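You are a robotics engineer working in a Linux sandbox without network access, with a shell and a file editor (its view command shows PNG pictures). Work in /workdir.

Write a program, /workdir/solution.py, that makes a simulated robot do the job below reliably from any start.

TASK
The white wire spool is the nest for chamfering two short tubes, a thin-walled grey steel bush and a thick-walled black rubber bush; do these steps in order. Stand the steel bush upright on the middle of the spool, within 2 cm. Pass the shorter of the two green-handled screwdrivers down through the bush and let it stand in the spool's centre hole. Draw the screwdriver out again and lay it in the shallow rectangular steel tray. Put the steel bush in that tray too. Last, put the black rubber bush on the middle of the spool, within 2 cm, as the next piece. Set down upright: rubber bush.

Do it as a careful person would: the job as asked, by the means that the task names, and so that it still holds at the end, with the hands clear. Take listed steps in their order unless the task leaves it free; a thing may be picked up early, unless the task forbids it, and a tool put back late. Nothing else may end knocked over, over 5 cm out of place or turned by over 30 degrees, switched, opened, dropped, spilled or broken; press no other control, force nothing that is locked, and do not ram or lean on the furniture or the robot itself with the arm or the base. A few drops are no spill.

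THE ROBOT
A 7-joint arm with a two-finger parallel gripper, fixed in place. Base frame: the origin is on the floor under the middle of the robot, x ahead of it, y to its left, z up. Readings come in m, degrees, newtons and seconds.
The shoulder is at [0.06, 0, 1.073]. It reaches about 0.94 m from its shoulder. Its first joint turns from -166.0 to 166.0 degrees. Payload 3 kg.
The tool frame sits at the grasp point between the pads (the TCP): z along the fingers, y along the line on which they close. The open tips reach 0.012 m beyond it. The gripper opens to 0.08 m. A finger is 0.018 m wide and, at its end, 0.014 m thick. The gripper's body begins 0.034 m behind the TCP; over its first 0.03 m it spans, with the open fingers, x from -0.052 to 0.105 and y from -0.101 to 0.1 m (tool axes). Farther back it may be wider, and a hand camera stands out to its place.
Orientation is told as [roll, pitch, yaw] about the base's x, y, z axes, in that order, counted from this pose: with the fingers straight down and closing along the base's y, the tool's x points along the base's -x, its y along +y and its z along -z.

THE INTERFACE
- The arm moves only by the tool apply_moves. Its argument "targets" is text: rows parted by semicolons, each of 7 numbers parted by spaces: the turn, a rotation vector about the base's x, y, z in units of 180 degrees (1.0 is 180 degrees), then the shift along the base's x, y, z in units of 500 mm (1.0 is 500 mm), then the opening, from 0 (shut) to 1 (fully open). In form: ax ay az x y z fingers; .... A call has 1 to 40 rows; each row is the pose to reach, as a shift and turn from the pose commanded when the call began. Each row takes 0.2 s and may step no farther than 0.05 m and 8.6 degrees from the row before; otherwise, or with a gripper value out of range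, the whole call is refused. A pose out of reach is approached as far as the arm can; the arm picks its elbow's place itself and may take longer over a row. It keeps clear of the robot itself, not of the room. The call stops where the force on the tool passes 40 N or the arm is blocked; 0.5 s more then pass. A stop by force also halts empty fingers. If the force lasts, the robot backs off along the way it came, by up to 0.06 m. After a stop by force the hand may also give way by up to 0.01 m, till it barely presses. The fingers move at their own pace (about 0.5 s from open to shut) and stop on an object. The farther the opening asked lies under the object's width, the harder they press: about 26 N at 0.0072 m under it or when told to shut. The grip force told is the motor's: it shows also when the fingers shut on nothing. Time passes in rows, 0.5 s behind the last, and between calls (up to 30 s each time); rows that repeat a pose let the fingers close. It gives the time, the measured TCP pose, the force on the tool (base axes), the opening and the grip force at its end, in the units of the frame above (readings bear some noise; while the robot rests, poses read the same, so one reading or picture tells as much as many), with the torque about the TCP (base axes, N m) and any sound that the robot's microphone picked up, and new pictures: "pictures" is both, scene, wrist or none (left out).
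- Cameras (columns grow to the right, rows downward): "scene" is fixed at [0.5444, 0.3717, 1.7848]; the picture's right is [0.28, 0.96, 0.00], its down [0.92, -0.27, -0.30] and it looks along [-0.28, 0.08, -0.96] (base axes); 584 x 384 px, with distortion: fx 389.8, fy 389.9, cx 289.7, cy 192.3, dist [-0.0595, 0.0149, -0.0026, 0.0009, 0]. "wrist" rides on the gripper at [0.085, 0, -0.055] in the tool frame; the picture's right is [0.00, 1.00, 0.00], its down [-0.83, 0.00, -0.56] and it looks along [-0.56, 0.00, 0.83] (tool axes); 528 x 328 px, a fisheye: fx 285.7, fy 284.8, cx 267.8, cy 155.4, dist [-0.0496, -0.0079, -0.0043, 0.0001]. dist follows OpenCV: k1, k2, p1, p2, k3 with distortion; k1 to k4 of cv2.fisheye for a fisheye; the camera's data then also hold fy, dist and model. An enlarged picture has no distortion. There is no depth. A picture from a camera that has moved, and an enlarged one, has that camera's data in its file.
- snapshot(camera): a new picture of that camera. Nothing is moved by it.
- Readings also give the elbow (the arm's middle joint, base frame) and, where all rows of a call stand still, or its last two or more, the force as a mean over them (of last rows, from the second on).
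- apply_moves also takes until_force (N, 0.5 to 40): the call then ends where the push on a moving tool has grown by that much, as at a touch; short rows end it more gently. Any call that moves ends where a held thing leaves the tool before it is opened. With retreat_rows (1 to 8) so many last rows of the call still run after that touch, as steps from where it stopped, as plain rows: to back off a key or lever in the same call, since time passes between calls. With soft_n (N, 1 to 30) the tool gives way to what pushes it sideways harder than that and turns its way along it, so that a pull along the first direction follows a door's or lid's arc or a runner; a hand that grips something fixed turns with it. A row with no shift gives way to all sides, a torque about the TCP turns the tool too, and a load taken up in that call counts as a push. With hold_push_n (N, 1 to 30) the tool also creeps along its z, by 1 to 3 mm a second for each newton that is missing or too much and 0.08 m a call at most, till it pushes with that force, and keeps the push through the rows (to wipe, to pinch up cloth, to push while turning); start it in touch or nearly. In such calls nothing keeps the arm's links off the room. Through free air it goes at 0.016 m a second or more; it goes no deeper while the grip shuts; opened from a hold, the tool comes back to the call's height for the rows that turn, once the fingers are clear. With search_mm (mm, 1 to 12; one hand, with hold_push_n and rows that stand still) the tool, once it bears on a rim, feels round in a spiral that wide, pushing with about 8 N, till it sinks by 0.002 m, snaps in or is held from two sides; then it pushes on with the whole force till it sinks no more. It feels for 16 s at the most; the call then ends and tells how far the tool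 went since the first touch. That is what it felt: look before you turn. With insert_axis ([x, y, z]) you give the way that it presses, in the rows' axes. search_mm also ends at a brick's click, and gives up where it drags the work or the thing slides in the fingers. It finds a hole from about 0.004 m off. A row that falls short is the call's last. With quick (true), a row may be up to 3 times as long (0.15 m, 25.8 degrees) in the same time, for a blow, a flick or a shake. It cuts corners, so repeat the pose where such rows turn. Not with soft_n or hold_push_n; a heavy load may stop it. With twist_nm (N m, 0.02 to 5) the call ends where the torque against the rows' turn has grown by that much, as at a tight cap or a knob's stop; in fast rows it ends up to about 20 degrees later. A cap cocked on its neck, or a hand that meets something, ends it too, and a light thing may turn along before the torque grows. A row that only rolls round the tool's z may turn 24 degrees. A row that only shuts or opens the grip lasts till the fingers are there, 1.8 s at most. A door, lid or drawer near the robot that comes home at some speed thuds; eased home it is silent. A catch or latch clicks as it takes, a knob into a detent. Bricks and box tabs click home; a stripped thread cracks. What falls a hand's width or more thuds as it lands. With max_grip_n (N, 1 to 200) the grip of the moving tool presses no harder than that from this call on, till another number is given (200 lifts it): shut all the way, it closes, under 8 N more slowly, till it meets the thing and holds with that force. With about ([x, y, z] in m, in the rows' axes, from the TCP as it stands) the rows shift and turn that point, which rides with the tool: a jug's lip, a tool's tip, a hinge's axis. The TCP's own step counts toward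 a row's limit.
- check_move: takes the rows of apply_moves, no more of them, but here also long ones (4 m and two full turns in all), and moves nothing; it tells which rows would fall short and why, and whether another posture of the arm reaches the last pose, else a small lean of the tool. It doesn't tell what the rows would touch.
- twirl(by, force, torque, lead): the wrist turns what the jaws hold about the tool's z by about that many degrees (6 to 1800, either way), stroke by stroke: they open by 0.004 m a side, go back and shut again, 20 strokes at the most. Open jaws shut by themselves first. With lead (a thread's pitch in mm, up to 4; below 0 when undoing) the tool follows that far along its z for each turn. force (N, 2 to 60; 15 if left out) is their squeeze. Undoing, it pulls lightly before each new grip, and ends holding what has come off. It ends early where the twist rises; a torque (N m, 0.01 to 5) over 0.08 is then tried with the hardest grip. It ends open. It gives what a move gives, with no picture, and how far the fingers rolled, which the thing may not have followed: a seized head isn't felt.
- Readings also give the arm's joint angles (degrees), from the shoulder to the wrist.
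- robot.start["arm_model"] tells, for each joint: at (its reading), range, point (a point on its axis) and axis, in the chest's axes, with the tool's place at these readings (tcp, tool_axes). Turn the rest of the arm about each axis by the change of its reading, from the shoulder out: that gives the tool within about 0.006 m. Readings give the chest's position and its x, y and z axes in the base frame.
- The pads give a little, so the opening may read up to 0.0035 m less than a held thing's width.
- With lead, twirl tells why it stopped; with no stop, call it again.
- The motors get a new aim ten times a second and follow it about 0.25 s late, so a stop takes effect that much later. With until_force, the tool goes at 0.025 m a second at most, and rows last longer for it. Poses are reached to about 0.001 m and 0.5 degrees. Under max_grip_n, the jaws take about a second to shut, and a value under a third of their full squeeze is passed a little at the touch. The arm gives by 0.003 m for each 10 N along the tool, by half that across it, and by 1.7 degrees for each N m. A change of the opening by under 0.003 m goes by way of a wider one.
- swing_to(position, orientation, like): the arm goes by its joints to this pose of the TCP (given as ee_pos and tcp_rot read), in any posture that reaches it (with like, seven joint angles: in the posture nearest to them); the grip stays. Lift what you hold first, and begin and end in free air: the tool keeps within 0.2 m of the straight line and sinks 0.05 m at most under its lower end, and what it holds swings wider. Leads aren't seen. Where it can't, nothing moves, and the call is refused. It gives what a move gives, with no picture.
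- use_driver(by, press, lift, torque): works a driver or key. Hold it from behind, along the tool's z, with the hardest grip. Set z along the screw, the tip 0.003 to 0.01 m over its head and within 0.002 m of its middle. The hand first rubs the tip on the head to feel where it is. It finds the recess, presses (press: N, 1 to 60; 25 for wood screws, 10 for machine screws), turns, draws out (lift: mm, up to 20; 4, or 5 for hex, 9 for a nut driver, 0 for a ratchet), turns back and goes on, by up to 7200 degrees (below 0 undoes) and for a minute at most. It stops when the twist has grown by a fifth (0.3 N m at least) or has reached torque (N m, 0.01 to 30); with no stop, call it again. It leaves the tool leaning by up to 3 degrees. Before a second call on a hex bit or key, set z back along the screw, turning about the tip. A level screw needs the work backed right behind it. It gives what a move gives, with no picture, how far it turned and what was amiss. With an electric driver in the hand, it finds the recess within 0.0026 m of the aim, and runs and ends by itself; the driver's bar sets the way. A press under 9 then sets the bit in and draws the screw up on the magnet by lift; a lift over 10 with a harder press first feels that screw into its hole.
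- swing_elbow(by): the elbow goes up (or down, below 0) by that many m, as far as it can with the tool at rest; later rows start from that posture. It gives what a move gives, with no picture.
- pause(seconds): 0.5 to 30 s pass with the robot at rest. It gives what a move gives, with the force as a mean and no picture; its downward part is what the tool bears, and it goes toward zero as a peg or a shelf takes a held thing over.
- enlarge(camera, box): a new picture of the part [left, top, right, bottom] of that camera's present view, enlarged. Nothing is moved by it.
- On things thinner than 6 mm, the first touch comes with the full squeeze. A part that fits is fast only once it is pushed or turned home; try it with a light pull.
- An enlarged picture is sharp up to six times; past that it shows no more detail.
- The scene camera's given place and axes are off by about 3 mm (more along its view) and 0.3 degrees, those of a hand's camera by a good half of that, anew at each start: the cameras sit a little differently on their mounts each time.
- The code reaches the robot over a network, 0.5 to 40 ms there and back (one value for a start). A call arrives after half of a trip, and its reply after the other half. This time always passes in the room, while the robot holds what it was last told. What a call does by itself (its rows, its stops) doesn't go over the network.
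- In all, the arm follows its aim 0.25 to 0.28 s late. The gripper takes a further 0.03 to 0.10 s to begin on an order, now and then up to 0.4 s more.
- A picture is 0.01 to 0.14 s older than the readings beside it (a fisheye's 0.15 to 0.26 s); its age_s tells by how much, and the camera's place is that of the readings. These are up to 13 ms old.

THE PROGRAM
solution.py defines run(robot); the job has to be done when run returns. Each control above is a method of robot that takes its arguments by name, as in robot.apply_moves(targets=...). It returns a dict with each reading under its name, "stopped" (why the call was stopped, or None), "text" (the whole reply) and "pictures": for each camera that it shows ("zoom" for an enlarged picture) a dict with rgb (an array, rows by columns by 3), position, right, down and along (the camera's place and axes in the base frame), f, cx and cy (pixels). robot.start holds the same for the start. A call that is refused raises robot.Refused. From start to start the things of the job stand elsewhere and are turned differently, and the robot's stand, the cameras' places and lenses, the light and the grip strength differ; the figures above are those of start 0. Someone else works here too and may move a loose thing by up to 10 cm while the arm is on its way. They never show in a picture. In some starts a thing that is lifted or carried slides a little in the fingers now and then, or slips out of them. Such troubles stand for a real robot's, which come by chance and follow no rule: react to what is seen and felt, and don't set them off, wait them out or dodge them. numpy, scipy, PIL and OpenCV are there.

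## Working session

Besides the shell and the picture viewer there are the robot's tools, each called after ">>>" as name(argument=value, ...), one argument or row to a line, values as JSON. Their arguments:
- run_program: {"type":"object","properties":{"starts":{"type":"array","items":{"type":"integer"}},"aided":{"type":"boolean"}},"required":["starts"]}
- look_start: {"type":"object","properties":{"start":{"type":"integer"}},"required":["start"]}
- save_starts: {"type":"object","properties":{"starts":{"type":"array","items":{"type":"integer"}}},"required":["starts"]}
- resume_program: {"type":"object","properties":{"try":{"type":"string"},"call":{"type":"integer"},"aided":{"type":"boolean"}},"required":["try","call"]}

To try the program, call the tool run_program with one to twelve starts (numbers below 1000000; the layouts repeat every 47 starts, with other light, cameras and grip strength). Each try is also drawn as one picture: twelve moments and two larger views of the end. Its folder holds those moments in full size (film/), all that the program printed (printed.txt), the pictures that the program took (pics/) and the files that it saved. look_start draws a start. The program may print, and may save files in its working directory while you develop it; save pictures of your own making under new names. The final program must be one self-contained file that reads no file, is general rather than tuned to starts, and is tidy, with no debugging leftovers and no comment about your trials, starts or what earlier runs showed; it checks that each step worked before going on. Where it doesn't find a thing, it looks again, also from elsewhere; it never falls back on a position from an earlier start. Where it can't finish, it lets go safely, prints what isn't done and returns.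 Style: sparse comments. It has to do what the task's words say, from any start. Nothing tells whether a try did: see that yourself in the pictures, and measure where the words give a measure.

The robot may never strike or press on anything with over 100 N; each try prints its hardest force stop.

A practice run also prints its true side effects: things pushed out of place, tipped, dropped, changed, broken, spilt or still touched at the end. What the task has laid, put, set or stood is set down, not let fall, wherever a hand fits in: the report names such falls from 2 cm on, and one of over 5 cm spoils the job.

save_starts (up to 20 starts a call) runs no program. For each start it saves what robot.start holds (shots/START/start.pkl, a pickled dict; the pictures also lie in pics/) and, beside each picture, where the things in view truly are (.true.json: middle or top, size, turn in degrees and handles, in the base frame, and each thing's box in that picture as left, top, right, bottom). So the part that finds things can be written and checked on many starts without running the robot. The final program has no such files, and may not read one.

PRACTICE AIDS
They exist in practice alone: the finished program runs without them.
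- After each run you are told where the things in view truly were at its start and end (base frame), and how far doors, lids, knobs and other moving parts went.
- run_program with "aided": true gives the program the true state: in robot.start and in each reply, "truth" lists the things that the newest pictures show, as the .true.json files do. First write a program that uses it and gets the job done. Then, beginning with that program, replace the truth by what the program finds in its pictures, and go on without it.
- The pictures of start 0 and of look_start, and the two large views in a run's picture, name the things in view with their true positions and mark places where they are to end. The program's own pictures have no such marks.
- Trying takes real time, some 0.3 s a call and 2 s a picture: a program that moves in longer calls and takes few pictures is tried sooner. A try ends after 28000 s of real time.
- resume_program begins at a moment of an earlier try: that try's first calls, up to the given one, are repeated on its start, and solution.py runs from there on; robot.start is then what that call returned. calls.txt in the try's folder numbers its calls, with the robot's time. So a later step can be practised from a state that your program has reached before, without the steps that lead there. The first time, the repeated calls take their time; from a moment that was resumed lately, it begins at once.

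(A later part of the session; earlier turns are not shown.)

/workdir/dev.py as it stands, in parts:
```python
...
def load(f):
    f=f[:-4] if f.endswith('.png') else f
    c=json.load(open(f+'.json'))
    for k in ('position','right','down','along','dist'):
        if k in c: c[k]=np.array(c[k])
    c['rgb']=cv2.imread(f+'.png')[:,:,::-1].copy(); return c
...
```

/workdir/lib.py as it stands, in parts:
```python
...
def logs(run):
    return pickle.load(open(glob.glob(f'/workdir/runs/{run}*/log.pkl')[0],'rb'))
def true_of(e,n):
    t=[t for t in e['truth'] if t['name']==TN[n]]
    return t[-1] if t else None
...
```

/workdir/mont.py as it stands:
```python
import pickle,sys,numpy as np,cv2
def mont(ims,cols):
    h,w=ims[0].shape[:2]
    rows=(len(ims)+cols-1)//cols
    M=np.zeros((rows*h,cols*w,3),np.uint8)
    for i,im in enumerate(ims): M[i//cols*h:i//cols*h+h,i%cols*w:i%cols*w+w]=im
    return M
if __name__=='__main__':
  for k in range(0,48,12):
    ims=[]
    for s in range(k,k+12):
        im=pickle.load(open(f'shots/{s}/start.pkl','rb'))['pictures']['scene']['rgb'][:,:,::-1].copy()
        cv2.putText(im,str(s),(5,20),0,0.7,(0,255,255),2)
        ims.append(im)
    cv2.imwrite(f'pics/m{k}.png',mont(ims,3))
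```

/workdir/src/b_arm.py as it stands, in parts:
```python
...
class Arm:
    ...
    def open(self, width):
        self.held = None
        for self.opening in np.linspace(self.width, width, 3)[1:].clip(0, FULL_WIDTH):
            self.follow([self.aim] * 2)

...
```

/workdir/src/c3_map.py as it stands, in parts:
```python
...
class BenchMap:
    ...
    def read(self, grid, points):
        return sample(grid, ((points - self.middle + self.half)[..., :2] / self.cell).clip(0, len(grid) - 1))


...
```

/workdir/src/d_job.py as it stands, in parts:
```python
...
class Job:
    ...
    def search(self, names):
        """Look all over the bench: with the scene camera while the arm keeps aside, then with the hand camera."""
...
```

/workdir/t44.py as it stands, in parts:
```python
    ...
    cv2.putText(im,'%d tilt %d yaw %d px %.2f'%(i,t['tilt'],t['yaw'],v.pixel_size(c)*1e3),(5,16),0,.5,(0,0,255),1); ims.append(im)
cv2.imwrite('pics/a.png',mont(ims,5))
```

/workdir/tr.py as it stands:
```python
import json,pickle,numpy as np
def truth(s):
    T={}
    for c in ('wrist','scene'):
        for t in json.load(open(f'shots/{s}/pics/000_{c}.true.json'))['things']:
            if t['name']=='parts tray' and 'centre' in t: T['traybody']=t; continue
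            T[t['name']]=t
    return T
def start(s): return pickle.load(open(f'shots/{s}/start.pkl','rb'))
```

```bash
cd /workdir && ls runs/022_start305 runs/022_start305/pics | head -120; cat runs/022_start305/printed.txt; tail -70 runs/022_start305/calls.txt | cut -c1-220
```

```text
runs/022_start305:
calls.txt
film
film.png
pics
printed.txt
solution.py

runs/022_start305/pics:
000_scene.json
000_scene.png
000_wrist.json
000_wrist.png
001_zoom.json
001_zoom.png
002_zoom.json
002_zoom.png
006_wrist.json
006_wrist.png
011_wrist.json
011_wrist.png
016_wrist.json
016_wrist.png
019_wrist.json
019_wrist.png
020_zoom.json
020_zoom.png
024_wrist.json
024_wrist.png
037_wrist.json
037_wrist.png
051_wrist.json
051_wrist.png
052_zoom.json
052_zoom.png
056_wrist.json
056_wrist.png
060_wrist.json
060_wrist.png
071_wrist.json
071_wrist.png
083_wrist.json
083_wrist.png
097_wrist.json
097_wrist.png
101_wrist.json
101_wrist.png
102_zoom.json
102_zoom.png
107_wrist.json
107_wrist.png
110_wrist.json
110_wrist.png
127_wrist.json
127_wrist.png
134_wrist.json
134_wrist.png
141_wrist.json
141_wrist.png
144_wrist.json
144_wrist.png
148_wrist.json
148_wrist.png
151_wrist.json
151_wrist.png
165_wrist.json
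165_wrist.png
168_wrist.json
168_wrist.png
169_zoom.json
169_zoom.png
172_wrist.json
172_wrist.png
176_wrist.json
176_wrist.png
179_wrist.json
179_wrist.png
186_wrist.json
186_wrist.png
190_wrist.json
190_wrist.png
202_wrist.json
202_wrist.png
206_wrist.json
206_wrist.png
207_zoom.json
207_zoom.png
210_wrist.json
210_wrist.png
221_wrist.json
221_wrist.png
234_wrist.json
234_wrist.png
235_zoom.json
235_zoom.png
239_wrist.json
239_wrist.png
240_zoom.json
240_zoom.png
243_wrist.json
243_wrist.png
260_wrist.json
260_wrist.png
261_zoom.json
261_zoom.png
262_zoom.json
262_zoom.png
263_zoom.json
263_zoom.png
264_zoom.json
264_zoom.png
265_zoom.json
265_zoom.png
266_zoom.json
266_zoom.png
269_wrist.json
269_wrist.png
270_zoom.json
270_zoom.png
271_zoom.json
nothing bore the short screwdriver where it was to be set down; trying again
the short screwdriver slipped out of the fingers; trying again
the rubber bush slipped out of the fingers; trying again
224 311.5 s snapshot
225 311.6 s enlarge
226 311.9 s enlarge
227 312.2 s enlarge
228 312.4 s enlarge
229 312.8 s enlarge
230 313.0 s enlarge
231 313.5 s check_move
232 317.8 s apply_moves
233 317.8 s snapshot
234 317.9 s enlarge
235 318.2 s enlarge
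236 318.6 s check_move
237 321.8 s apply_moves
238 321.8 s snapshot
239 321.8 s enlarge
240 322.3 s check_move
241 326.2 s apply_moves
242 326.2 s snapshot
243 326.8 s check_move
244 332.1 s apply_moves
245 337.5 s apply_moves
246 342.2 s apply_moves
247 342.3 s snapshot
248 342.4 s enlarge
249 343.0 s check_move
250 345.7 s apply_moves
251 345.7 s snapshot
252 347.2 s apply_moves
253 348.4 s apply_moves
254 349.3 s apply_moves
255 350.2 s apply_moves
256 352.2 s apply_moves
257 353.3 s apply_moves
258 354.9 s apply_moves
259 356.6 s apply_moves
260 356.7 s check_move
261 361.3 s apply_moves
262 361.3 s snapshot
263 361.6 s check_move
264 364.9 s apply_moves
265 364.9 s snapshot
266 365.1 s check_move
267 367.9 s apply_moves
268 367.9 s snapshot
269 369.0 s apply_moves
270 370.2 s apply_moves
271 371.9 s apply_moves
272 373.2 s apply_moves
273 374.2 s apply_moves
274 375.3 s apply_moves
275 376.5 s apply_moves
276 378.4 s apply_moves
277 378.6 s check_move
278 381.3 s apply_moves
279 381.3 s snapshot
280 381.6 s enlarge
281 382.1 s check_move
282 385.8 s apply_moves
283 385.8 s snapshot
284 386.3 s check_move
285 388.7 s apply_moves
286 388.7 s snapshot
287 388.9 s check_move
288 390.5 s apply_moves
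289 390.5 s snapshot
290 390.6 s enlarge
291 391.8 s apply_moves
292 393.3 s apply_moves
293 394.8 s apply_moves
```

View /workdir/runs/022_start305/film.png

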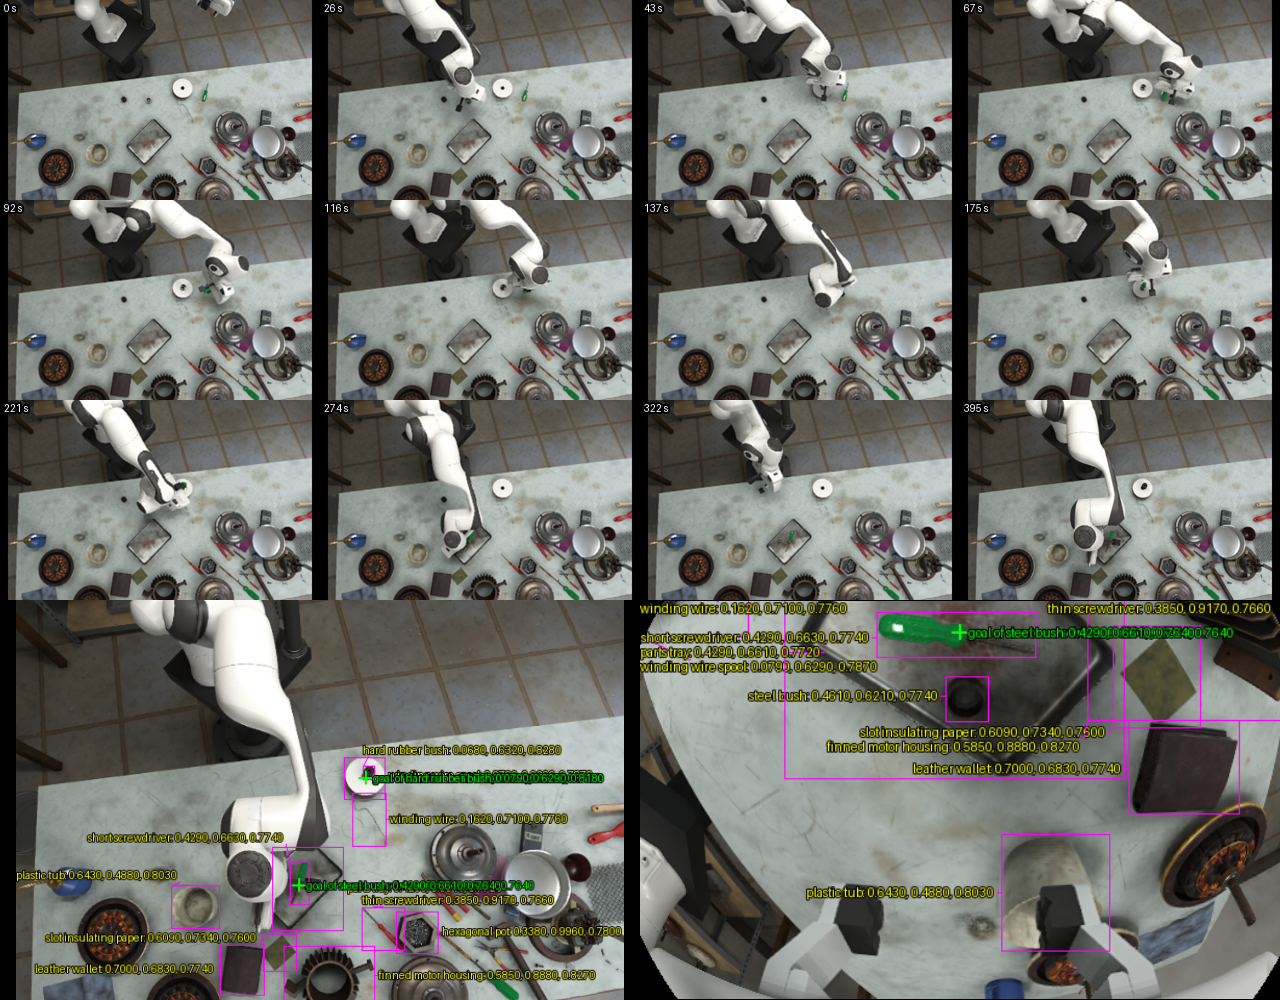

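```bash
cd /workdir && ls runs/022_start305/pics | grep png | tail -32 | tr '\n' ' '; cat > um.py <<'E'
import sys, glob, os, cv2, numpy as np
run=sys.argv[1]; lo=int(sys.argv[2]); hi=int(sys.argv[3])
fs=[f for f in sorted(glob.glob(f'runs/{run}/pics/*.png')) if lo<=int(os.path.basename(f)[:3])<=hi]
if len(sys.argv)>4: fs=[f for f in fs if sys.argv[4] in f]
W,H=396,246
ims=[]
for f in fs:
    im=cv2.imread(f); s=min(W/im.shape[1],H/im.shape[0]); im=cv2.resize(im,None,fx=s,fy=s,interpolation=cv2.INTER_AREA)
    t=np.zeros((H,W,3),np.uint8); t[:im.shape[0],:im.shape[1]]=im[:H,:W]
    cv2.putText(t,os.path.basename(f)[:-4],(3,14),0,0.5,(0,255,255),1); ims.append(t)
while len(ims)%4: ims.append(np.zeros((H,W,3),np.uint8))
cv2.imwrite('pics/a.png',np.vstack([np.hstack(ims[i:i+4]) for i in range(0,len(ims),4)]))
print(len(fs))
E
python um.py 022_start305 255 400
```

```text
210_wrist.png 221_wrist.png 234_wrist.png 235_zoom.png 239_wrist.png 240_zoom.png 243_wrist.png 260_wrist.png 261_zoom.png 262_zoom.png 263_zoom.png 264_zoom.png 265_zoom.png 266_zoom.png 269_wrist.png 270_zoom.png 271_zoom.png 275_wrist.png 276_zoom.png 279_wrist.png 285_wrist.png 286_zoom.png 289_wrist.png 301_wrist.png 304_wrist.png 307_wrist.png 319_wrist.png 320_zoom.png 323_wrist.png 326_wrist.png 329_wrist.png 330_zoom.png 25
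```

View /workdir/pics/a.png

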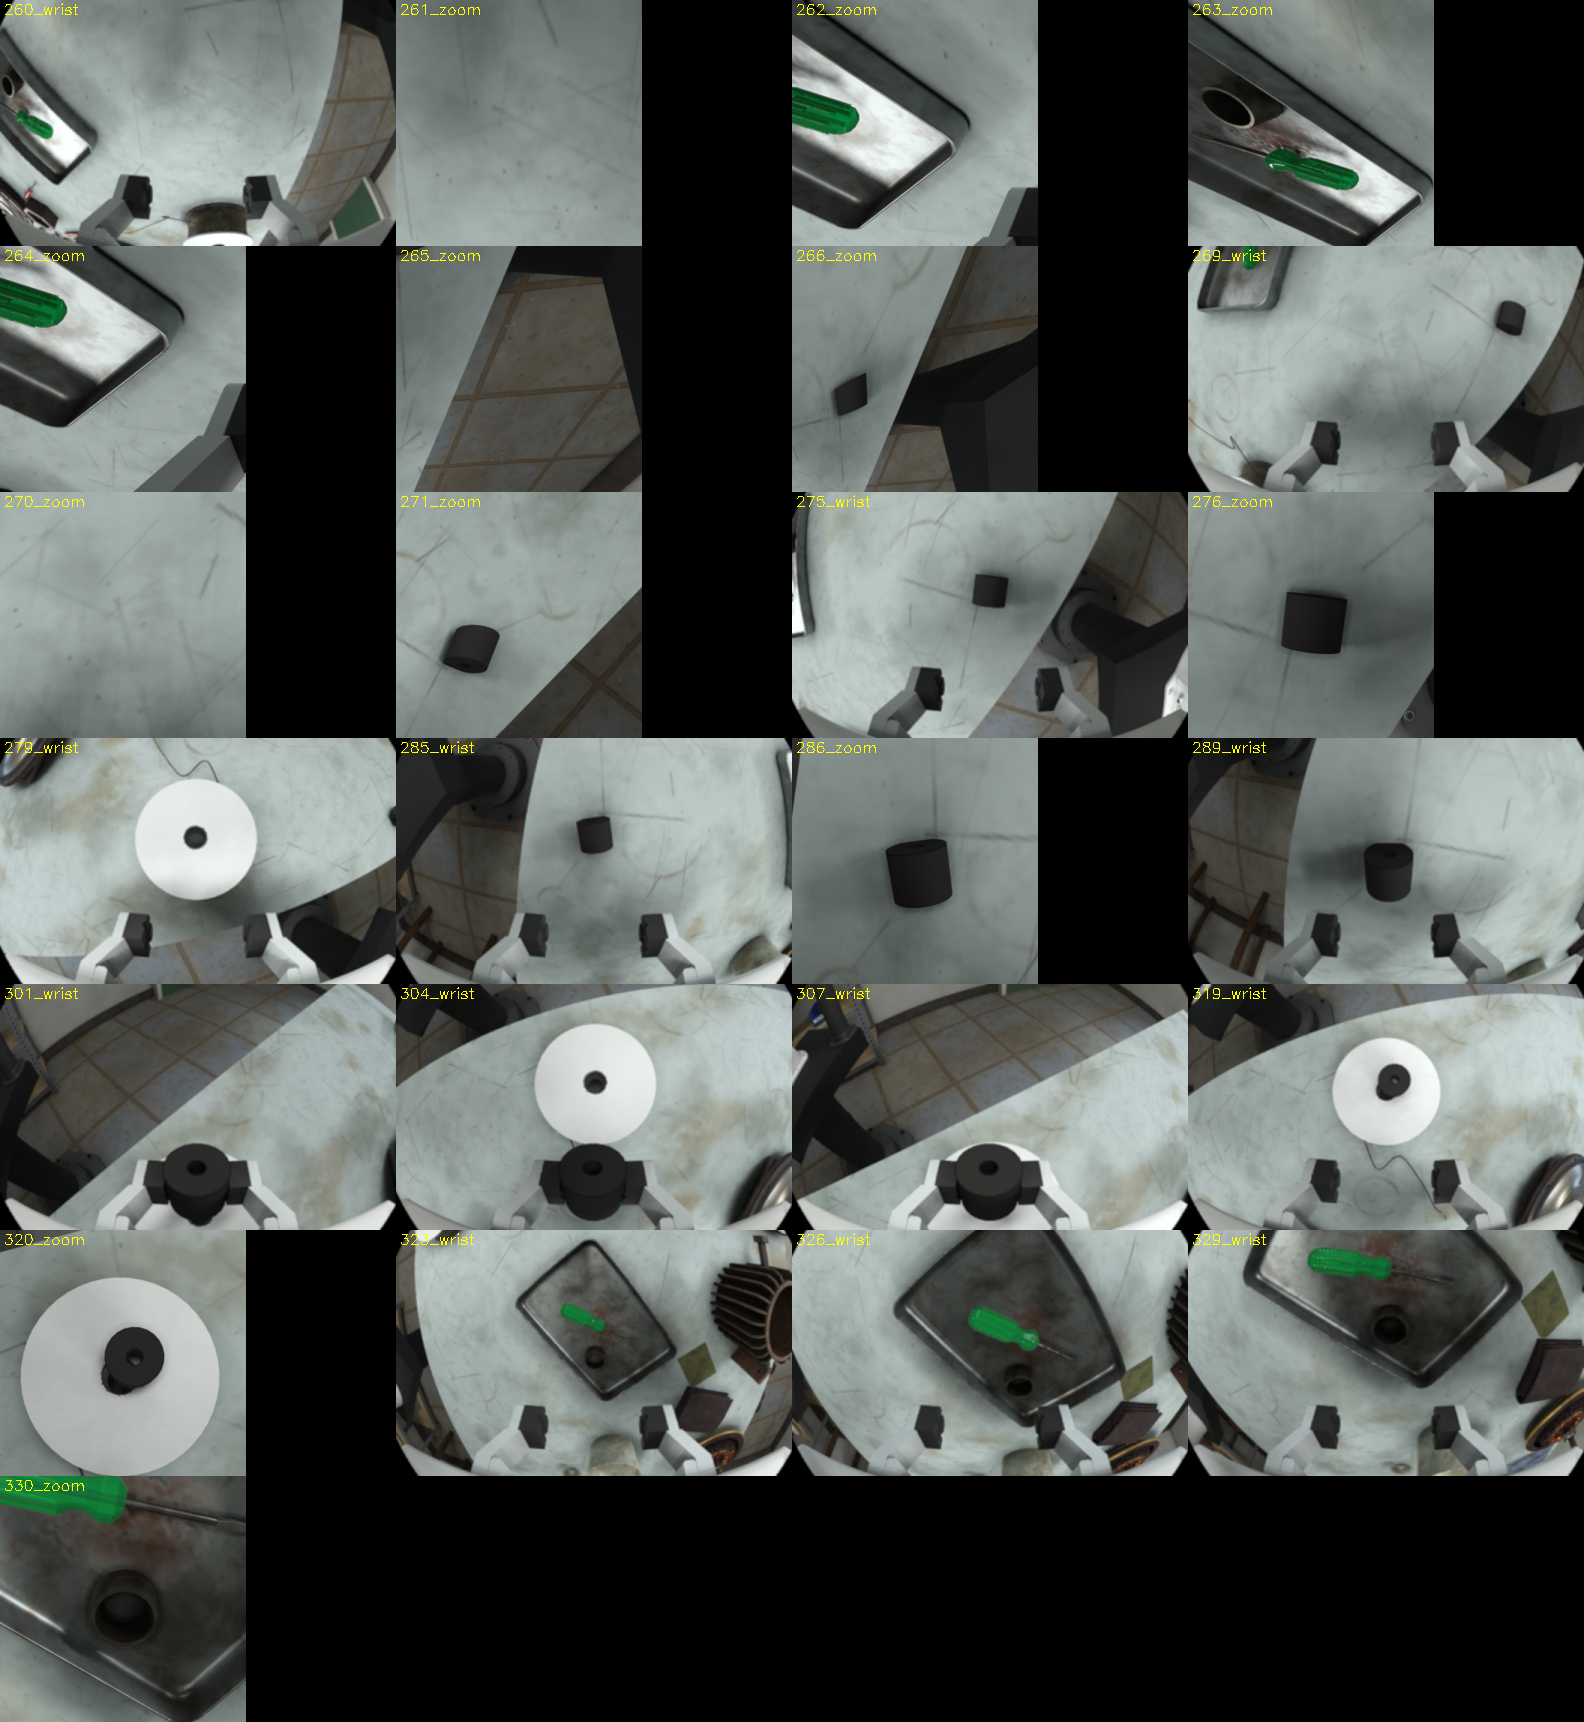

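```bash
cd /workdir && cat src/c3_map.py | sed -n 1,420p
```

```text
def thing_hull(name, thing, margin):
    """Points whose convex hull holds the thing, grown by the margin."""
    if name == 'spool':
        rim, _ = circle(SPOOL_RADIUS + margin, 16)
        return np.vstack([at_height(thing.centre, z) + rim for z in (BENCH, SPOOL_TOP)])
    if name == 'tray':
        corners = np.array([[1, 1], [1, -1], [-1, 1], [-1, -1]]) * (TRAY_HALF + margin)
        return np.vstack([at_height(thing.centre, z) + corners @ [thing.axis, np.cross(UP, thing.axis)]
                          for z in (BENCH, TRAY_RIM)])
    return np.vstack([centre + (radius + margin) * BALL for centre, radius in zip(*body_spheres(name, thing))])


def signed_distance(mask):
    return (ndimage.distance_transform_edt(~mask) - ndimage.distance_transform_edt(mask)).astype(np.float32)


class BenchMap:
    """Where the bench is bare, and where other things lie or stand on it, from scene pictures."""

    def __init__(self, edge):
        self.edge, self.middle, self.half, self.cell = edge, edge.centre + 0.3 * edge.axis, 0.9, 0.005
        self.known = self.used = False
        self.to_tall = self.to_used = None

    def add(self, view, things):
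        """Fill in what was hidden so far; tell how much of the bench the robot still hides."""
        top = TopView(view, self.middle, self.half, self.cell)
        in_frame = view.frames(view.project(top.points), 4)
        on_bench = self.inward(top.points) > 0.02
        shown = on_bench & view.sees(top.points)
        for name, thing in things.items():
            view.cover(thing_hull(name, thing, 0.018))
        free = on_bench & view.sees(top.points)
        shade = top.log.mean(2)
        bare = np.quantile(shade[free], 0.7)
        for _ in range(2):
            weight = (free & (shade > bare - 0.3)).astype(np.float32)
            total, share = (cv2.GaussianBlur(a, (0, 0), 0.1 / self.cell) for a in (shade * weight, weight))
            bare = total / (share + 1e-6)
        rough = cv2.morphologyEx(cv2.medianBlur(top.log, 3), cv2.MORPH_GRADIENT, disc(1)).max(2)
        odd = free & ((shade < bare - 0.6) | (rough > 0.15))
        used = cv2.morphologyEx(odd.astype(np.uint8), cv2.MORPH_CLOSE, disc(4))
        beyond = on_bench & ~in_frame
        self.used = np.where(self.known, self.used, ndimage.binary_fill_holes(used | beyond) & (free | beyond))
        self.known = self.known | shown
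        tall = cv2.morphologyEx(self.used.astype(np.uint8), cv2.MORPH_OPEN, disc(0.03 / self.cell)) > 0
        self.to_tall, self.to_used = self.cell * signed_distance(tall), self.cell * signed_distance(self.used)
        return np.sum(on_bench & in_frame & ~self.known) * self.cell ** 2

    def inward(self, points):
        return (points - self.edge.centre) @ self.edge.axis

    def read(self, grid, points):
        return sample(grid, ((points - self.middle + self.half)[..., :2] / self.cell).clip(0, len(grid) - 1))


class Eyes:
    """Keeps track of where the things are, with the scene camera and the hand camera."""

    def __init__(self, robot, arm):
        self.robot, self.arm = robot, arm
        self.things, self.origins, self.glimpse = {}, {}, None
        self.mount_error, self.strands = np.zeros(3), NO_POINTS
        self.first_view = self.masked('scene', robot.start['pictures']['scene'])
        self.map = BenchMap(find_bench_edge(self.first_view, arm.kinematics.shoulder))

    def masked(self, camera, picture):
        arm, view = self.arm, View(camera, picture)
        fingers = finger_points(arm.width)
        if camera == 'scene':
            view.cover_spheres(*arm.spheres())
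            parts = [1.1 * np.vstack([HAND_POINTS, fingers])]
        else:
            view.eye -= arm.pose.R @ self.mount_error
            parts = [(fingers[fingers[:, 1] * side > 0, None] + 0.0015 * BALL).reshape(-1, 3) for side in (1, -1)]
            parts += [box_points((-0.02, 0.023), (y, y + 0.02), (-0.032, -0.05), 0.05)
                      for y in np.arange(-0.11, 0.11, 0.02)]
        for part in parts:
            view.cover(arm.pose.p + part @ arm.pose.R.T)
        if arm.held:
            centres, radii = body_spheres(arm.held, to_room(arm.pose, arm.in_hand))
            view.cover_spheres(centres, radii + 0.003)
        return view

    def shoot(self, camera='wrist'):
        return self.masked(camera, self.robot.snapshot(camera=camera)['pictures'][camera])

    def closer(self, view, point):
        """An enlarged picture of the point's surroundings, where the view is too coarse for a bush."""
        if view.pixel_size(point) < 0.0005:
            return view
        size = np.array(view.shade.shape[::-1])
        half = max(0.055 / view.pixel_size(point), size[0] / 12)
        corner = np.clip(view.project(point) - half, 0, size - 2 * half - 1)
        box = [int(value) for value in (*corner, *corner + 2 * half)]
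        return self.masked(view.camera, self.robot.enlarge(camera=view.camera, box=box)['pictures']['zoom'])

    def in_range(self, points):
        return (self.map.inward(points) > -0.008) & (level_distance(points, self.arm.kinematics.shoulder) < REACH)

    def bushes(self, view, centre, half, expected=False):
        """The bushes that show near the centre, likeliest first: name and pose."""
        spool = self.things.get('spool')

        def on_bench(points):
            allowed = self.in_range(points)
            if np.any(self.map.known):
                allowed &= self.map.read(self.map.to_tall, points) > -0.01
            if spool:
                sights = (view.eye - points) / (view.eye[2] - points[..., 2:])
                passing = points + sights * (SPOOL_TOP - points[..., 2:])
                allowed &= level_distance(passing, spool.centre) > SPOOL_RADIUS - 0.005
                allowed &= level_distance(points, spool.centre) > SPOOL_RADIUS - 0.01
            return allowed

        spots = bush_spots(view, centre, half, BENCH, 4 + int(10 * half), on_bench)
        if spool and level_distance(centre, spool.centre) < half + SPOOL_RADIUS:
            spots += bush_spots(view, spool.centre, SPOOL_RADIUS, SPOOL_TOP, 1, lambda points: True)
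        trials = [(centre, floor_under(self.things, centre), 0.27)] if expected else []
        trials += [(point, floor if floor == SPOOL_TOP else min(floor_under(self.things, point), TRAY_FLOOR), 0.33)
                   for value, point, floor in sorted(spots, key=lambda spot: -spot[0]) if value > 0.3]
        for point, floor, least in trials:
            close = self.closer(view, point)
            score, name, thing = best_bush(close, point, floor)
            if score > least:
                yield name, Thing(thing.centre, self.top_end(name, thing, close))

    def top_end(self, name, thing, view):
        """The way the bush's top points: as its wall shows, else as before, or the way it has toppled."""
        toward = facing_end(view, thing)
        shown = top_shows(view, thing.centre, toward) if name == 'steel' and view.camera == 'wrist' else 0
        if abs(shown) > 0.3:
            return toward * np.sign(shown)
        before = self.things.get(name, thing).axis
        drift = unit((thing.centre - self.origins.get(name, thing.centre)) * [1, 1, 0])
        toppled = np.cross(np.cross(UP, drift), before)
        return toward * (1 if toward @ (before + 0.5 * toppled + 0.1 * UP) >= 0 else -1)

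    def propped(self, driver):
        """Whether the screwdriver, lying flat like this, would run into another thing."""
        centres, radii = body_spheres('driver', driver)
        on_spool = level_distance(centres, self.things['spool'].centre) < SPOOL_RADIUS + radii - 0.003
        on_rim = np.abs(tray_distance(self.things['tray'], centres) + 0.002) < radii
        on_bush = [level_distance(centres, thing.centre) < 0.01 + radii
                   for name, thing in self.things.items() if name in BUSHES]
        return np.any([on_spool, on_rim, *on_bush]) or self.map.read(self.map.to_tall, centres).min() < 0

    def driver(self, view, centre, half):
        fits = []
        for blob in green_blobs(view, centre):
            point = blob_points(blob, BENCH + GRIP_RADIUS).mean(0)
            flat = lying_driver(blob, min(floor_under(self.things, point), TRAY_FLOOR))
            fits.append((*flat, blob, view.camera == 'scene' or not self.propped(flat[1])))
            if 'spool' in self.things:
                fits.append((*standing_driver(blob, self.things['spool']), blob, True))
        fits = [(score, thing, *rest) for score, thing, *rest in fits
                if score > 0.15 and self.in_range(thing.centre) and level_distance(thing.centre, centre) < half]
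        if not fits:
            return None
        score, thing, blob, settled = best_fit(fits)
        if view.camera == 'scene':
            return thing
        if settled and score > (0.65 if upright(thing) else 0.78):
            self.glimpse = None
            return thing
        if self.glimpse and unit(self.glimpse.rays.mean(0)) @ unit(blob.rays.mean(0)) < 0.94:
            score, leaning = leaning_driver([blob, self.glimpse])
            if score > 0.68:
                return leaning
        self.glimpse = blob
        self.things['driver'] = thing
        return None

    def bush(self, name, view, centre, half):
        expected = name in self.things and level_distance(self.things[name].centre, centre) < 0.001
        for kind, thing in self.bushes(view, centre, half, expected):
            if kind == name:
                return thing
            if thing.centre[2] > SPOOL_TOP:
                self.things[kind] = thing
        return None

    def find(self, name, view, centre, half):
        """Look for the thing within `half` of the centre, and note where it is."""
        if name in BUSHES:
            thing = self.bush(name, view, centre, half)
        elif name == 'driver':
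            thing = self.driver(view, centre, half)
        else:
            fits = (find_spool if name == 'spool' else find_tray)(view, centre, half)
            least = 0.52 if name == 'tray' else 0.62 if view.camera == 'scene' else 0.33
            thing = next((fit for score, fit in fits if score > least and self.map.inward(fit.centre) > 0
                          and level_distance(fit.centre, centre) < half), None)
        if thing is None:
            return False
        if name in ('spool', 'tray') and name in self.things:
            for other in LOOSE:
                if other in self.things and floor_under({name: self.things[name]}, self.things[other].centre) > BENCH:
                    centre, axis = self.things[other]
                    self.things[other] = Thing(centre + thing.centre - self.things[name].centre, axis)
        self.things[name] = thing
        return True

    def survey(self, view, names):
        """Look for the things all over the bench; tell which were not found."""
        middle, half = self.map.middle, self.map.half
        missing = [name for name in names if name not in BUSHES and not self.find(name, view, middle, half)]
        bushes = [name for name in names if name in BUSHES]
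        for name, thing in self.bushes(view, middle, half) if bushes else ():
            if name in bushes:
                bushes.remove(name)
                self.things[name] = thing
            if not bushes:
                break
        return missing + bushes

    def still_there(self, name, view):
        centre, axis = self.things[name]
        if name == 'spool':
            return self.find(name, view, centre, 0.015)
        x = np.array([*centre[:2], bearing(axis)]) + box_points((-0.004, 0.004), (-0.004, 0.004), (-1, 1), 0.006)
        return tray_fit(view, x, 0.005, 0.2).max() > 0.35

    def note_wire(self, name, view):
        """Note where the spool's loose wire runs near the thing."""
        thing, self.strands = self.things[name], NO_POINTS
        from_spool = level_distance(thing.centre, self.things['spool'].centre)
        if from_spool > WIRE_REACH or name == 'driver' and upright(thing):
            return
        if name in BUSHES:
            grown = BUSHES[name]._replace(outer=BUSHES[name].outer + 0.0007)
            view.cover(bush_outline(grown, thing.centre[None], thing.axis[None], view.eye)[0][0][0])
        centres, radii = body_spheres('driver', self.things['driver'])
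        view.cover_spheres(centres, radii + 0.003)
        self.strands = find_strands(view, thing.centre)

    def learn_mount(self, sightings):
        """From sightings (centre, view, tool axes) of the spool, work out the hand camera's offset on its mount."""
        A, b = [0.25 * np.eye(5)[2:]], [np.zeros(3)]
        for centre, view, R in sightings:
            slope = (view.eye - centre)[:2] / (centre - view.eye)[2]
            A += [np.c_[np.eye(2), np.c_[np.eye(2), slope] @ R], 0.5 * np.r_[0, 0, R[2]][None]]
            b += [centre[:2], [0.5 * (spool_height(view, centre) - SPOOL_TOP)]]
        A, b = np.vstack(A), np.concatenate(b)
        x = np.linalg.lstsq(A, b, rcond=None)[0]
        if np.abs(A @ x - b).max() > 0.0018:
            return None
        self.mount_error += x[2:]
        return x[:2]

    def collar(self, view):
        return collar_place(view, to_room(self.arm.pose, self.arm.in_hand))

    def check_grip(self, view):
        """Keep up with a held screwdriver that has slid along its axis."""
        centre, axis = self.arm.in_hand
        collar = self.collar(view) if self.arm.held == 'driver' and axis[0] > 0 and axis[2] > -0.1 else None
        if collar is not None and abs(collar - COLLAR) > 0.002:
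            self.arm.in_hand = Thing(centre + (collar - COLLAR) * axis, axis)
```

```bash
cd /workdir && cat src/t_log.py; cat chk.py; cat lib.py | head -80; ls runs | awk -F_ '{print $1}' | uniq -c
```

```text
# ---- development logging (not part of the final program) ----
import pickle, time, traceback
LOG=[]; OUT=open('log.txt','w')
TN={'winding wire spool':'spool','parts tray':'tray','steel bush':'steel','hard rubber bush':'rubber','short screwdriver':'driver'}
STATE={'truth':[], 't':0}
def say(*a):
    print('%6.1f'%STATE['t'],*a,file=OUT); OUT.flush()
def true_of(n):
    t=[t for t in STATE['truth'] if TN.get(t['name'])==n]
    return t[-1] if t else None
def err(n,th):
    t=true_of(n)
    if t is None or th is None: return None
    c=np.array(t.get('centre',t.get('top')),float); m=th.centre+(.0385*th.axis if n=='driver' else 0)
    d=(m-c)*1e3
    return (d[:2] if n in('spool','tray') else d).round(1),'tilt',t.get('tilt'),t.get('foot_top_z')
def wrap(obj,name,after=None,before=None):
    f=getattr(obj,name) if not isinstance(obj,dict) else obj[name]
    def g(*a,**k):
        if before: before(*a,**k)
        r=f(*a,**k)
        if after: after(r,*a,**k)
        return r
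    g.__name__=name
    if isinstance(obj,dict): obj[name]=g
    else: setattr(obj,name,g)
_run=run
def nm(x): return getattr(x,'__name__',x)
def run(robot):
    np.set_printoptions(precision=3,suppress=True,linewidth=200)
    if 'scene' not in (robot.start.get('pictures') or {}): robot.start['pictures']=robot.snapshot(camera='scene')['pictures']
    T0=time.time(); STATE['truth']=robot.start.get('truth',[]); J={}
    def moved(r,**k):
        STATE['t']=r['t']
        if r['stopped']: say('   STOP',r['stopped'][:50],r['ee_pos'],r['force'],r['gripper_width'])
    wrap(robot,'apply_moves',moved); wrap(robot,'swing_to',lambda r,**k:say('   SWING',r['stopped']))
    wrap(robot,'check_move',lambda r,**k:'short' in r['text'] and say('   CHECK',r['text'][:230].replace('\n',' ')))
    def shot(r,camera,box=None):
        if r.get('truth') is not None and not box: STATE['truth']=r['truth']
        j=J['job']; a=j.arm; c=dict(list(r['pictures'].values())[0]); c['rgb']=cv2.imencode('.png',c['rgb'])[1]
        LOG.append(dict(mount=j.eyes.mount_error.copy(),camera=camera,zoom=bool(box),cam=c,truth=STATE['truth'],p=a.pose.p,R=a.pose.R,joints=a.joints,width=a.width,held=a.held,in_hand=tuple(a.in_hand) if a.held else None,things={k:tuple(v) for k,v in j.things.items()}))
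    wrap(robot,'snapshot',shot); wrap(robot,'enlarge',shot)
    wrap(Job,'__init__',lambda r,s,rb:J.update(job=s))
    wrap(Eyes,'find',lambda r,s,n,v,c,h:say('  find',n,'#%d'%(len(LOG)-1),r,s.things[n].centre if r else '',s.things[n].axis.round(2) if r and n!='spool' else '',*(err(n,s.things[n]) or ['-']) if r else ''))
    wrap(Eyes,'survey',lambda r,s,v,n:say('  survey',n,'missing',r,[(k,err(k,s.things[k])[0]) for k in n if k in s.things and true_of(k)]))
    wrap(Eyes,'still_there',lambda r,s,n,v:say('  still',n,r))
    def gripped(r,s,v):
        a=s.arm; e=err(a.held,to_room(a.pose,a.in_hand))
        say('  inhand',a.held,'#%d'%(len(LOG)-1),'w %.4f'%a.width,a.in_hand.centre*1e3,'ang %.1f'%np.degrees(np.arctan2(a.in_hand.axis[2],a.in_hand.axis[0])),'toolerr',(a.pose.R.T@e[0],*e[1:]) if e else None)
    wrap(Eyes,'check_grip',gripped)
    G=globals()
    wrap(G,'best_bush',lambda r,v,p,f:(LOG and LOG[-1].setdefault('spots',[]).append((p,f)),say('    bush #%d'%(len(LOG)-1),'%.2f'%r[0],r[1],'up' if upright(r[2]) else 'lying',r[2].centre)))
    wrap(G,'top_shows',lambda r,*a:say('    topshows %.2f'%r))
    wrap(G,'collar_place',lambda r,*a:say('    collar',r and round(r*1e3,1)))
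    wrap(Eyes,'learn_mount',lambda r,s,x:say('  mount',r,s.mount_error*1e3,[p[:2] for p,_,_ in x]))
    wrap(Eyes,'note_wire',lambda r,s,n,v:len(s.strands) and say('  wire #%d'%(len(LOG)-1),len(s.strands)))
    wrap(Planner,'best_drag',lambda r,s,n,g:say('  best_drag',r,'hindrance %.1f'%s.hindrance(g,n).min()))
    wrap(Arm,'swing',lambda r,s,*a:say('  swing',r,s.pose.p,np.degrees(s.joints).round()))
    wrap(Arm,'drag',lambda r,s,b:say('  DRAG',b,s.pose.p))
    wrap(G,'lying_driver',lambda r,*a:say('    lying %.2f'%r[0],r[1].centre))
    wrap(G,'standing_driver',lambda r,*a:r[0]>.2 and say('    standing %.2f'%r[0],r[1].centre,r[1].axis))
    wrap(G,'leaning_driver',lambda r,*a:say('    leaning %.2f'%r[0],r[1].centre,r[1].axis))
    for f in ('find_spool','find_tray'): wrap(G,f,lambda r,*a,f=f:say('    '+f,['%.2f'%x[0] for x in r[:3]]))
    for m in ('pick','put','stand_driver','look','search','recover','let_go','leave'):
        wrap(Job,m,before=lambda s,*a,m=m,**k:say(m,*[nm(x) for x in a if not isinstance(x,np.ndarray)],'(%.0fs)'%(time.time()-T0)))
    wrap(Job,'choose_grasps',lambda r,s,n,p:say('  grasp cost %.2f'%r[2].min()))
    wrap(Arm,'lower',lambda r,s,z,*a:say('  lower',r,'%.1f mm above end'%((s.pose.p[2]-z)*1e3)))
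    wrap(Arm,'grip',lambda r,s,*a:say('  grip %.4f'%s.width,s.in_hand.centre*1e3,s.in_hand.axis))
    _work=Job.work
    def work(s):
        try: _work(s)
        except Exception: say(traceback.format_exc()); raise
    Job.work=work
    if 'inject' in G: inject(robot,J)
    try: _run(robot)
    except Exception: say(traceback.format_exc()); raise
    finally:
        say('end (%.0fs)'%(time.time()-T0)); pickle.dump(LOG,open('log.pkl','wb'))
# condensed verdicts from aided logs
from lib import *
import os,re
for d in sorted(glob.glob(f'runs/{sys.argv[1]}_*'),key=lambda d:int(d.split('start')[1])):
    if not os.path.exists(d+'/log.pkl'): print(d,'no log'); continue
    L=pickle.load(open(d+'/log.pkl','rb')); txt=open(d+'/log.txt').read(); last={}; stood=None
    for e in L:
        T={n:true_of(e,n) for n in ('spool','steel','rubber','driver')}
        if e['zoom']: continue
        last.update({n:t for n,t in T.items() if t})
        if T['driver'] and T['steel'] and T['spool'] and not e['held'] and T['driver']['foot_top_z'][1]>.87 and T['driver']['foot_top_z'][0]<.77 and stood is None:
            stood='steel off %.1f tilt %d, tip z %.3f'%(1e3*level_distance(np.array(T['steel']['centre']),np.array(T['spool']['centre'])),T['steel']['tilt'],T['driver']['foot_top_z'][0])
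    r=last.get('rubber'); 
    print(d[5:],stood,'| rubber off %.1f tilt %d steel tilt %d'%(1e3*level_distance(np.array(r['centre']),np.array(last['spool']['centre'])),r['tilt'],last['steel']['tilt']),'| picks',len(re.findall(r'\d pick ',txt)),'drags',txt.count('DRAG'),'search',txt.count(' search '),'miss',len(re.findall(r'find \w+ #\d+ False',txt)),'CHECK',txt.count('CHECK'))
import glob,pickle,json,time,sys
from tr import *
from mont import mont
exec(''.join(open(f'/workdir/src/{f}.py').read() for f in ('a_head','b_arm','c_vision','c2_driver','c3_map','d_job')))
np.set_printoptions(precision=3,suppress=True,linewidth=200)
TN={'spool':'winding wire spool','tray':'parts tray','steel':'steel bush','rubber':'hard rubber bush','driver':'short screwdriver'}
def tc(T,n):
    t=T[TN[n]]
    return np.array(t.get('centre',t.get('top')))
class FakeRobot:
    def __init__(s,st): s.start=st
ST0=start(0)
def scene_view(st):
    arm=Arm(FakeRobot(st)); e=Eyes.__new__(Eyes); e.arm=arm
    return e.masked('scene',st['pictures']['scene']),arm
def logs(run):
    return pickle.load(open(glob.glob(f'/workdir/runs/{run}*/log.pkl')[0],'rb'))
def true_of(e,n):
    t=[t for t in e['truth'] if t['name']==TN[n]]
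    return t[-1] if t else None
def rgb(e): return cv2.imdecode(e['cam']['rgb'],1)
def entry_view(e):
    arm=Arm(FakeRobot(ST0)); arm.pose=Pose(e['p'],e['R']); arm.joints=e['joints']; arm.width=e['width']; arm.held=e['held']; arm.in_hand=Thing(*e['in_hand']) if e['held'] else None
    ey=Eyes.__new__(Eyes); ey.arm=arm; ey.mount_error=e.get("mount",np.zeros(3))
    return ey.masked(e['camera'],dict(e['cam'],rgb=rgb(e)))
def tile(e,label,size=(396,300)):
    im=rgb(e)[:,:,::-1]; k=min(size[0]/im.shape[1],size[1]/im.shape[0]); im=cv2.resize(im,None,fx=k,fy=k,interpolation=cv2.INTER_AREA)
    o=np.zeros((size[1],size[0],3),np.uint8); o[:im.shape[0],:im.shape[1]]=im[:size[1],:size[0]]
    cv2.putText(o,label,(5,16),0,.5,(0,255,255),1); return o
      1 004
      1 005
      1 006
      1 007
      2 008
      1 009
      4 010
      6 011
     12 012
      1 013
      1 014
      1 015
     12 016
     12 017
     12 018
      3 020
     12 021
     12 022
```

```bash
cd /workdir && cat > slips.py <<'E'
from lib import *
import os,re
pat=sys.argv[1] if len(sys.argv)>1 else '0*'
for d in sorted(glob.glob(f'runs/{pat}_*')):
    if not os.path.exists(d+'/log.pkl'): continue
    lines=open(d+'/log.txt').read().split('\n')
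    if not any('bush slipped' in l for l in lines): continue
    L=pickle.load(open(d+'/log.pkl','rb'))
    for i,l in enumerate(lines):
        m=re.search(r'recover the (\w+) bush slipped',l)
        if not m: continue
        n=m.group(1)
        stop=[x for x in lines[max(0,i-3):i] if 'STOP' in x]
        g=[x for x in lines[:i] if ' grip ' in x][-1]
        pre=[x for x in lines[:i] if f'find {n} #' in x and 'True' in x][-1]
        post=[x for x in lines[i:] if f'find {n} #' in x and 'True' in x][:1]
        k0=int(re.search(r'#(\d+)',pre).group(1)); t0=true_of(L[k0],n)
        t1=None
        if post:
            k1=int(re.search(r'#(\d+)',post[0]).group(1)); t1=true_of(L[k1],n)
        dt=float(l.split()[0])-float(g.split()[0])
        pos=re.search(r'\[([^\]]*)\]',stop[-1]).group(1) if stop else ''
        print(d[5:],n,'dt %.1f'%dt,'from',t0 and (t0['centre'],t0['tilt']),'hand',pos,'to',t1 and (t1['centre'],t1['tilt']))
E
python slips.py; python - <<'E'
from lib import *
L=logs('021_start292')
print([true_of(e,'rubber') for e in L if true_of(e,'rubber')][-1])
E
```

```text
{'name': 'hard rubber bush', 'centre': [0.261, 0.518, 0.828], 'size': [0.03, 0.026, 0.026], 'yaw': 6.0, 'tilt': 0, 'foot_top_z': [0.815, 0.841]}Traceback (most recent call last):
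  File "/workdir/slips.py", line 6, in <module>
    lines=open(d+'/log.txt').read().split('\n')
          ~~~~^^^^^^^^^^^^^^
FileNotFoundError: [Errno 2] No such file or directory: 'runs/007_start0/log.txt'
```

```bash
cd /workdir && sed -i "s#if not os.path.exists(d+'/log.pkl'): continue#if not os.path.exists(d+'/log.pkl') or not os.path.exists(d+'/log.txt'): continue#" slips.py && python slips.py
```

```text
009_start1 steel dt 4.3 from ([0.634, 0.164, 0.77], 0) hand 0.5417, 0.2024, 0.8653 to ([0.602, 0.177, 0.77], 0)
010_start31 steel dt 3.8 from ([0.122, 0.781, 0.77], 0) hand 0.2106, 0.7422, 0.8517 to ([0.155, 0.753, 0.77], 0)
010_start31 steel dt 5.1 from ([0.431, 0.434, 0.826], 1) hand 0.4339, 0.557, 0.8527 to ([0.408, 0.529, 0.775], 90)
011_start6 steel dt 2.3 from ([0.286, 0.604, 0.77], 0) hand 0.2866, 0.6043, 0.8151 to ([0.286, 0.599, 0.77], 0)
012_start15 steel dt 1.9 from ([0.198, 0.754, 0.77], 0) hand 0.1992, 0.753, 0.8145 to ([0.198, 0.753, 0.77], 0)
012_start24 steel dt 5.1 from ([0.173, 0.8, 0.77], 0) hand 0.3172, 0.6867, 0.856 to ([0.315, 0.735, 0.77], 180)
012_start24 steel dt 2.4 from ([0.315, 0.735, 0.77], 180) hand 0.3156, 0.7342, 0.8154 to ([0.312, 0.738, 0.77], 180)
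012_start24 steel dt 2.3 from ([0.312, 0.738, 0.77], 180) hand 0.3108, 0.7386, 0.8154 to ([0.311, 0.739, 0.77], 180)
012_start24 steel dt 5.9 from ([0.311, 0.739, 0.77], 180) hand 0.4633, 0.4867, 0.879 to ([0.427, 0.582, 0.77], 180)
012_start24 steel dt 2.1 from ([0.427, 0.582, 0.77], 180) hand 0.4265, 0.5823, 0.8162 to None
012_start45 steel dt 1.7 from ([0.087, 0.578, 0.825], 0) hand  to ([0.084, 0.575, 0.825], 0)
012_start6 rubber dt 1.7 from ([0.472, 0.22, 0.773], 0) hand  to ([0.463, 0.197, 0.773], 90)
012_start9 steel dt 2.1 from ([0.676, 0.49, 0.77], 0) hand 0.6742, 0.4905, 0.8168 to ([0.676, 0.491, 0.77], 0)
016_start41 steel dt 3.7 from ([0.607, 0.202, 0.77], 0) hand 0.5792, 0.1588, 0.8586 to ([0.627, 0.23, 0.775], 90)
016_start41 steel dt 4.1 from ([0.548, 0.108, 0.826], 1) hand 0.6372, 0.0963, 0.8564 to ([0.594, 0.101, 0.826], 1)
016_start5 steel dt 4.6 from ([0.129, 0.578, 0.77], 0) hand 0.2902, 0.6033, 0.8668 to ([0.201, 0.587, 0.77], 0)
016_start8 steel dt 3.8 from ([0.246, 0.666, 0.77], 0) hand 0.2698, 0.6072, 0.8523 to ([0.232, 0.675, 0.77], 0)
016_start8 steel dt 4.9 from ([0.433, 0.306, 0.77], 0) hand 0.3274, 0.453, 0.8634 to ([0.364, 0.363, 0.775], 90)
017_start12 steel dt 5.0 from ([0.323, 0.426, 0.825], 0) hand 0.4903, 0.5203, 0.8516 to ([0.427, 0.494, 0.77], 0)
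017_start22 steel dt 4.0 from ([0.137, 0.573, 0.77], 0) hand 0.2346, 0.5446, 0.853 to ([0.161, 0.599, 0.775], 90)
017_start26 steel dt 3.7 from ([0.205, 0.583, 0.77], 0) hand 0.2448, 0.5292, 0.8541 to ([0.205, 0.583, 0.77], 0)
017_start8 steel dt 2.2 from ([0.282, 0.494, 0.825], 0) hand 0.284, 0.4948, 0.8698 to ([0.284, 0.493, 0.825], 0)
018_start34 rubber dt 4.1 from ([0.678, 0.329, 0.773], 0) hand 0.5857, 0.4294, 0.8526 to ([0.653, 0.36, 0.773], 0)
018_start34 rubber dt 5.9 from ([0.653, 0.36, 0.773], 0) hand 0.3676, 0.5491, 0.8598 to ([0.425, 0.545, 0.773], 90)
018_start35 steel dt 3.8 from ([0.599, 0.406, 0.77], 0) hand 0.5915, 0.3383, 0.8535 to ([0.561, 0.353, 0.775], 90)
018_start40 rubber dt 1.7 from ([0.473, 0.327, 0.773], 0) hand  to ([0.471, 0.328, 0.773], 0)
018_start42 steel dt 1.7 from ([0.611, 0.147, 0.77], 0) hand  to ([0.611, 0.146, 0.77], 0)
020_start117 steel dt 4.5 from ([0.247, 0.513, 0.77], 0) hand 0.1548, 0.5887, 0.8576 to ([0.217, 0.545, 0.77], 0)
020_start27 steel dt 2.3 from ([0.482, 0.429, 0.77], 0) hand 0.4819, 0.4291, 0.8146 to ([0.482, 0.43, 0.77], 0)
021_start285 steel dt 3.8 from ([0.572, 0.555, 0.77], 0) hand 0.5879, 0.5125, 0.8555 to ([0.572, 0.556, 0.77], 0)
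021_start285 steel dt 11.0 from ([0.572, 0.556, 0.77], 0) hand 0.5175, 0.0887, 0.8708 to ([0.545, 0.116, 0.77], 0)
021_start285 rubber dt 1.7 from ([0.621, 0.048, 0.773], 0) hand  to ([0.623, 0.045, 0.773], 0)
021_start291 steel dt 1.9 from ([0.676, 0.49, 0.77], 0) hand 0.677, 0.49, 0.8182 to ([0.676, 0.49, 0.77], 0)
021_start292 steel dt 5.0 from ([0.263, 0.519, 0.825], 0) hand 0.4594, 0.5931, 0.8534 to ([0.388, 0.579, 0.77], 0)
021_start292 steel dt 2.7 from ([0.378, 0.676, 0.77], 0) hand 0.3776, 0.6768, 0.8158 to ([0.378, 0.676, 0.77], 0)
021_start292 steel dt 3.8 from ([0.378, 0.676, 0.77], 0) hand 0.4432, 0.648, 0.8502 to ([0.385, 0.677, 0.77], 0)
```

```bash
cd /workdir && python - <<'E'
import cv2,numpy as np
P='runs/022_start305/pics/'
ims=[]
for f in ('240_zoom','243_wrist','276_zoom','286_zoom','289_wrist','301_wrist','304_wrist','320_zoom'):
    im=cv2.imread(P+f+'.png').astype(np.float32); g=cv2.GaussianBlur(im.mean(2),(0,0),4)
    h,w=g.shape
    m=g.copy(); m[:h//5]=255; m[:,:int(w*.42)]=255; m[:,int(w*.65):]=255
    d=cv2.distanceTransform((m<70).astype(np.uint8),cv2.DIST_L2,3); y,x=np.unravel_index(d.argmax(),d.shape); r=int(max(20,d.max()*1.7))
    c=cv2.copyMakeBorder(im,r,r,r,r,cv2.BORDER_REPLICATE)[y:y+2*r,x:x+2*r]
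    v=np.median(im[y-8:y+8,x-8:x+8]); c=np.clip((c-v*.55)/(v*.9)*255,0,255)
    c=cv2.resize(c,(396,396),interpolation=cv2.INTER_CUBIC).clip(0,255).astype(np.uint8); cv2.putText(c,f,(3,14),0,.5,(0,0,255),1); ims.append(c)
cv2.imwrite('pics/a.png',np.vstack([np.hstack(ims[:4]),np.hstack(ims[4:])]))
E
```

```text
(no output)
```

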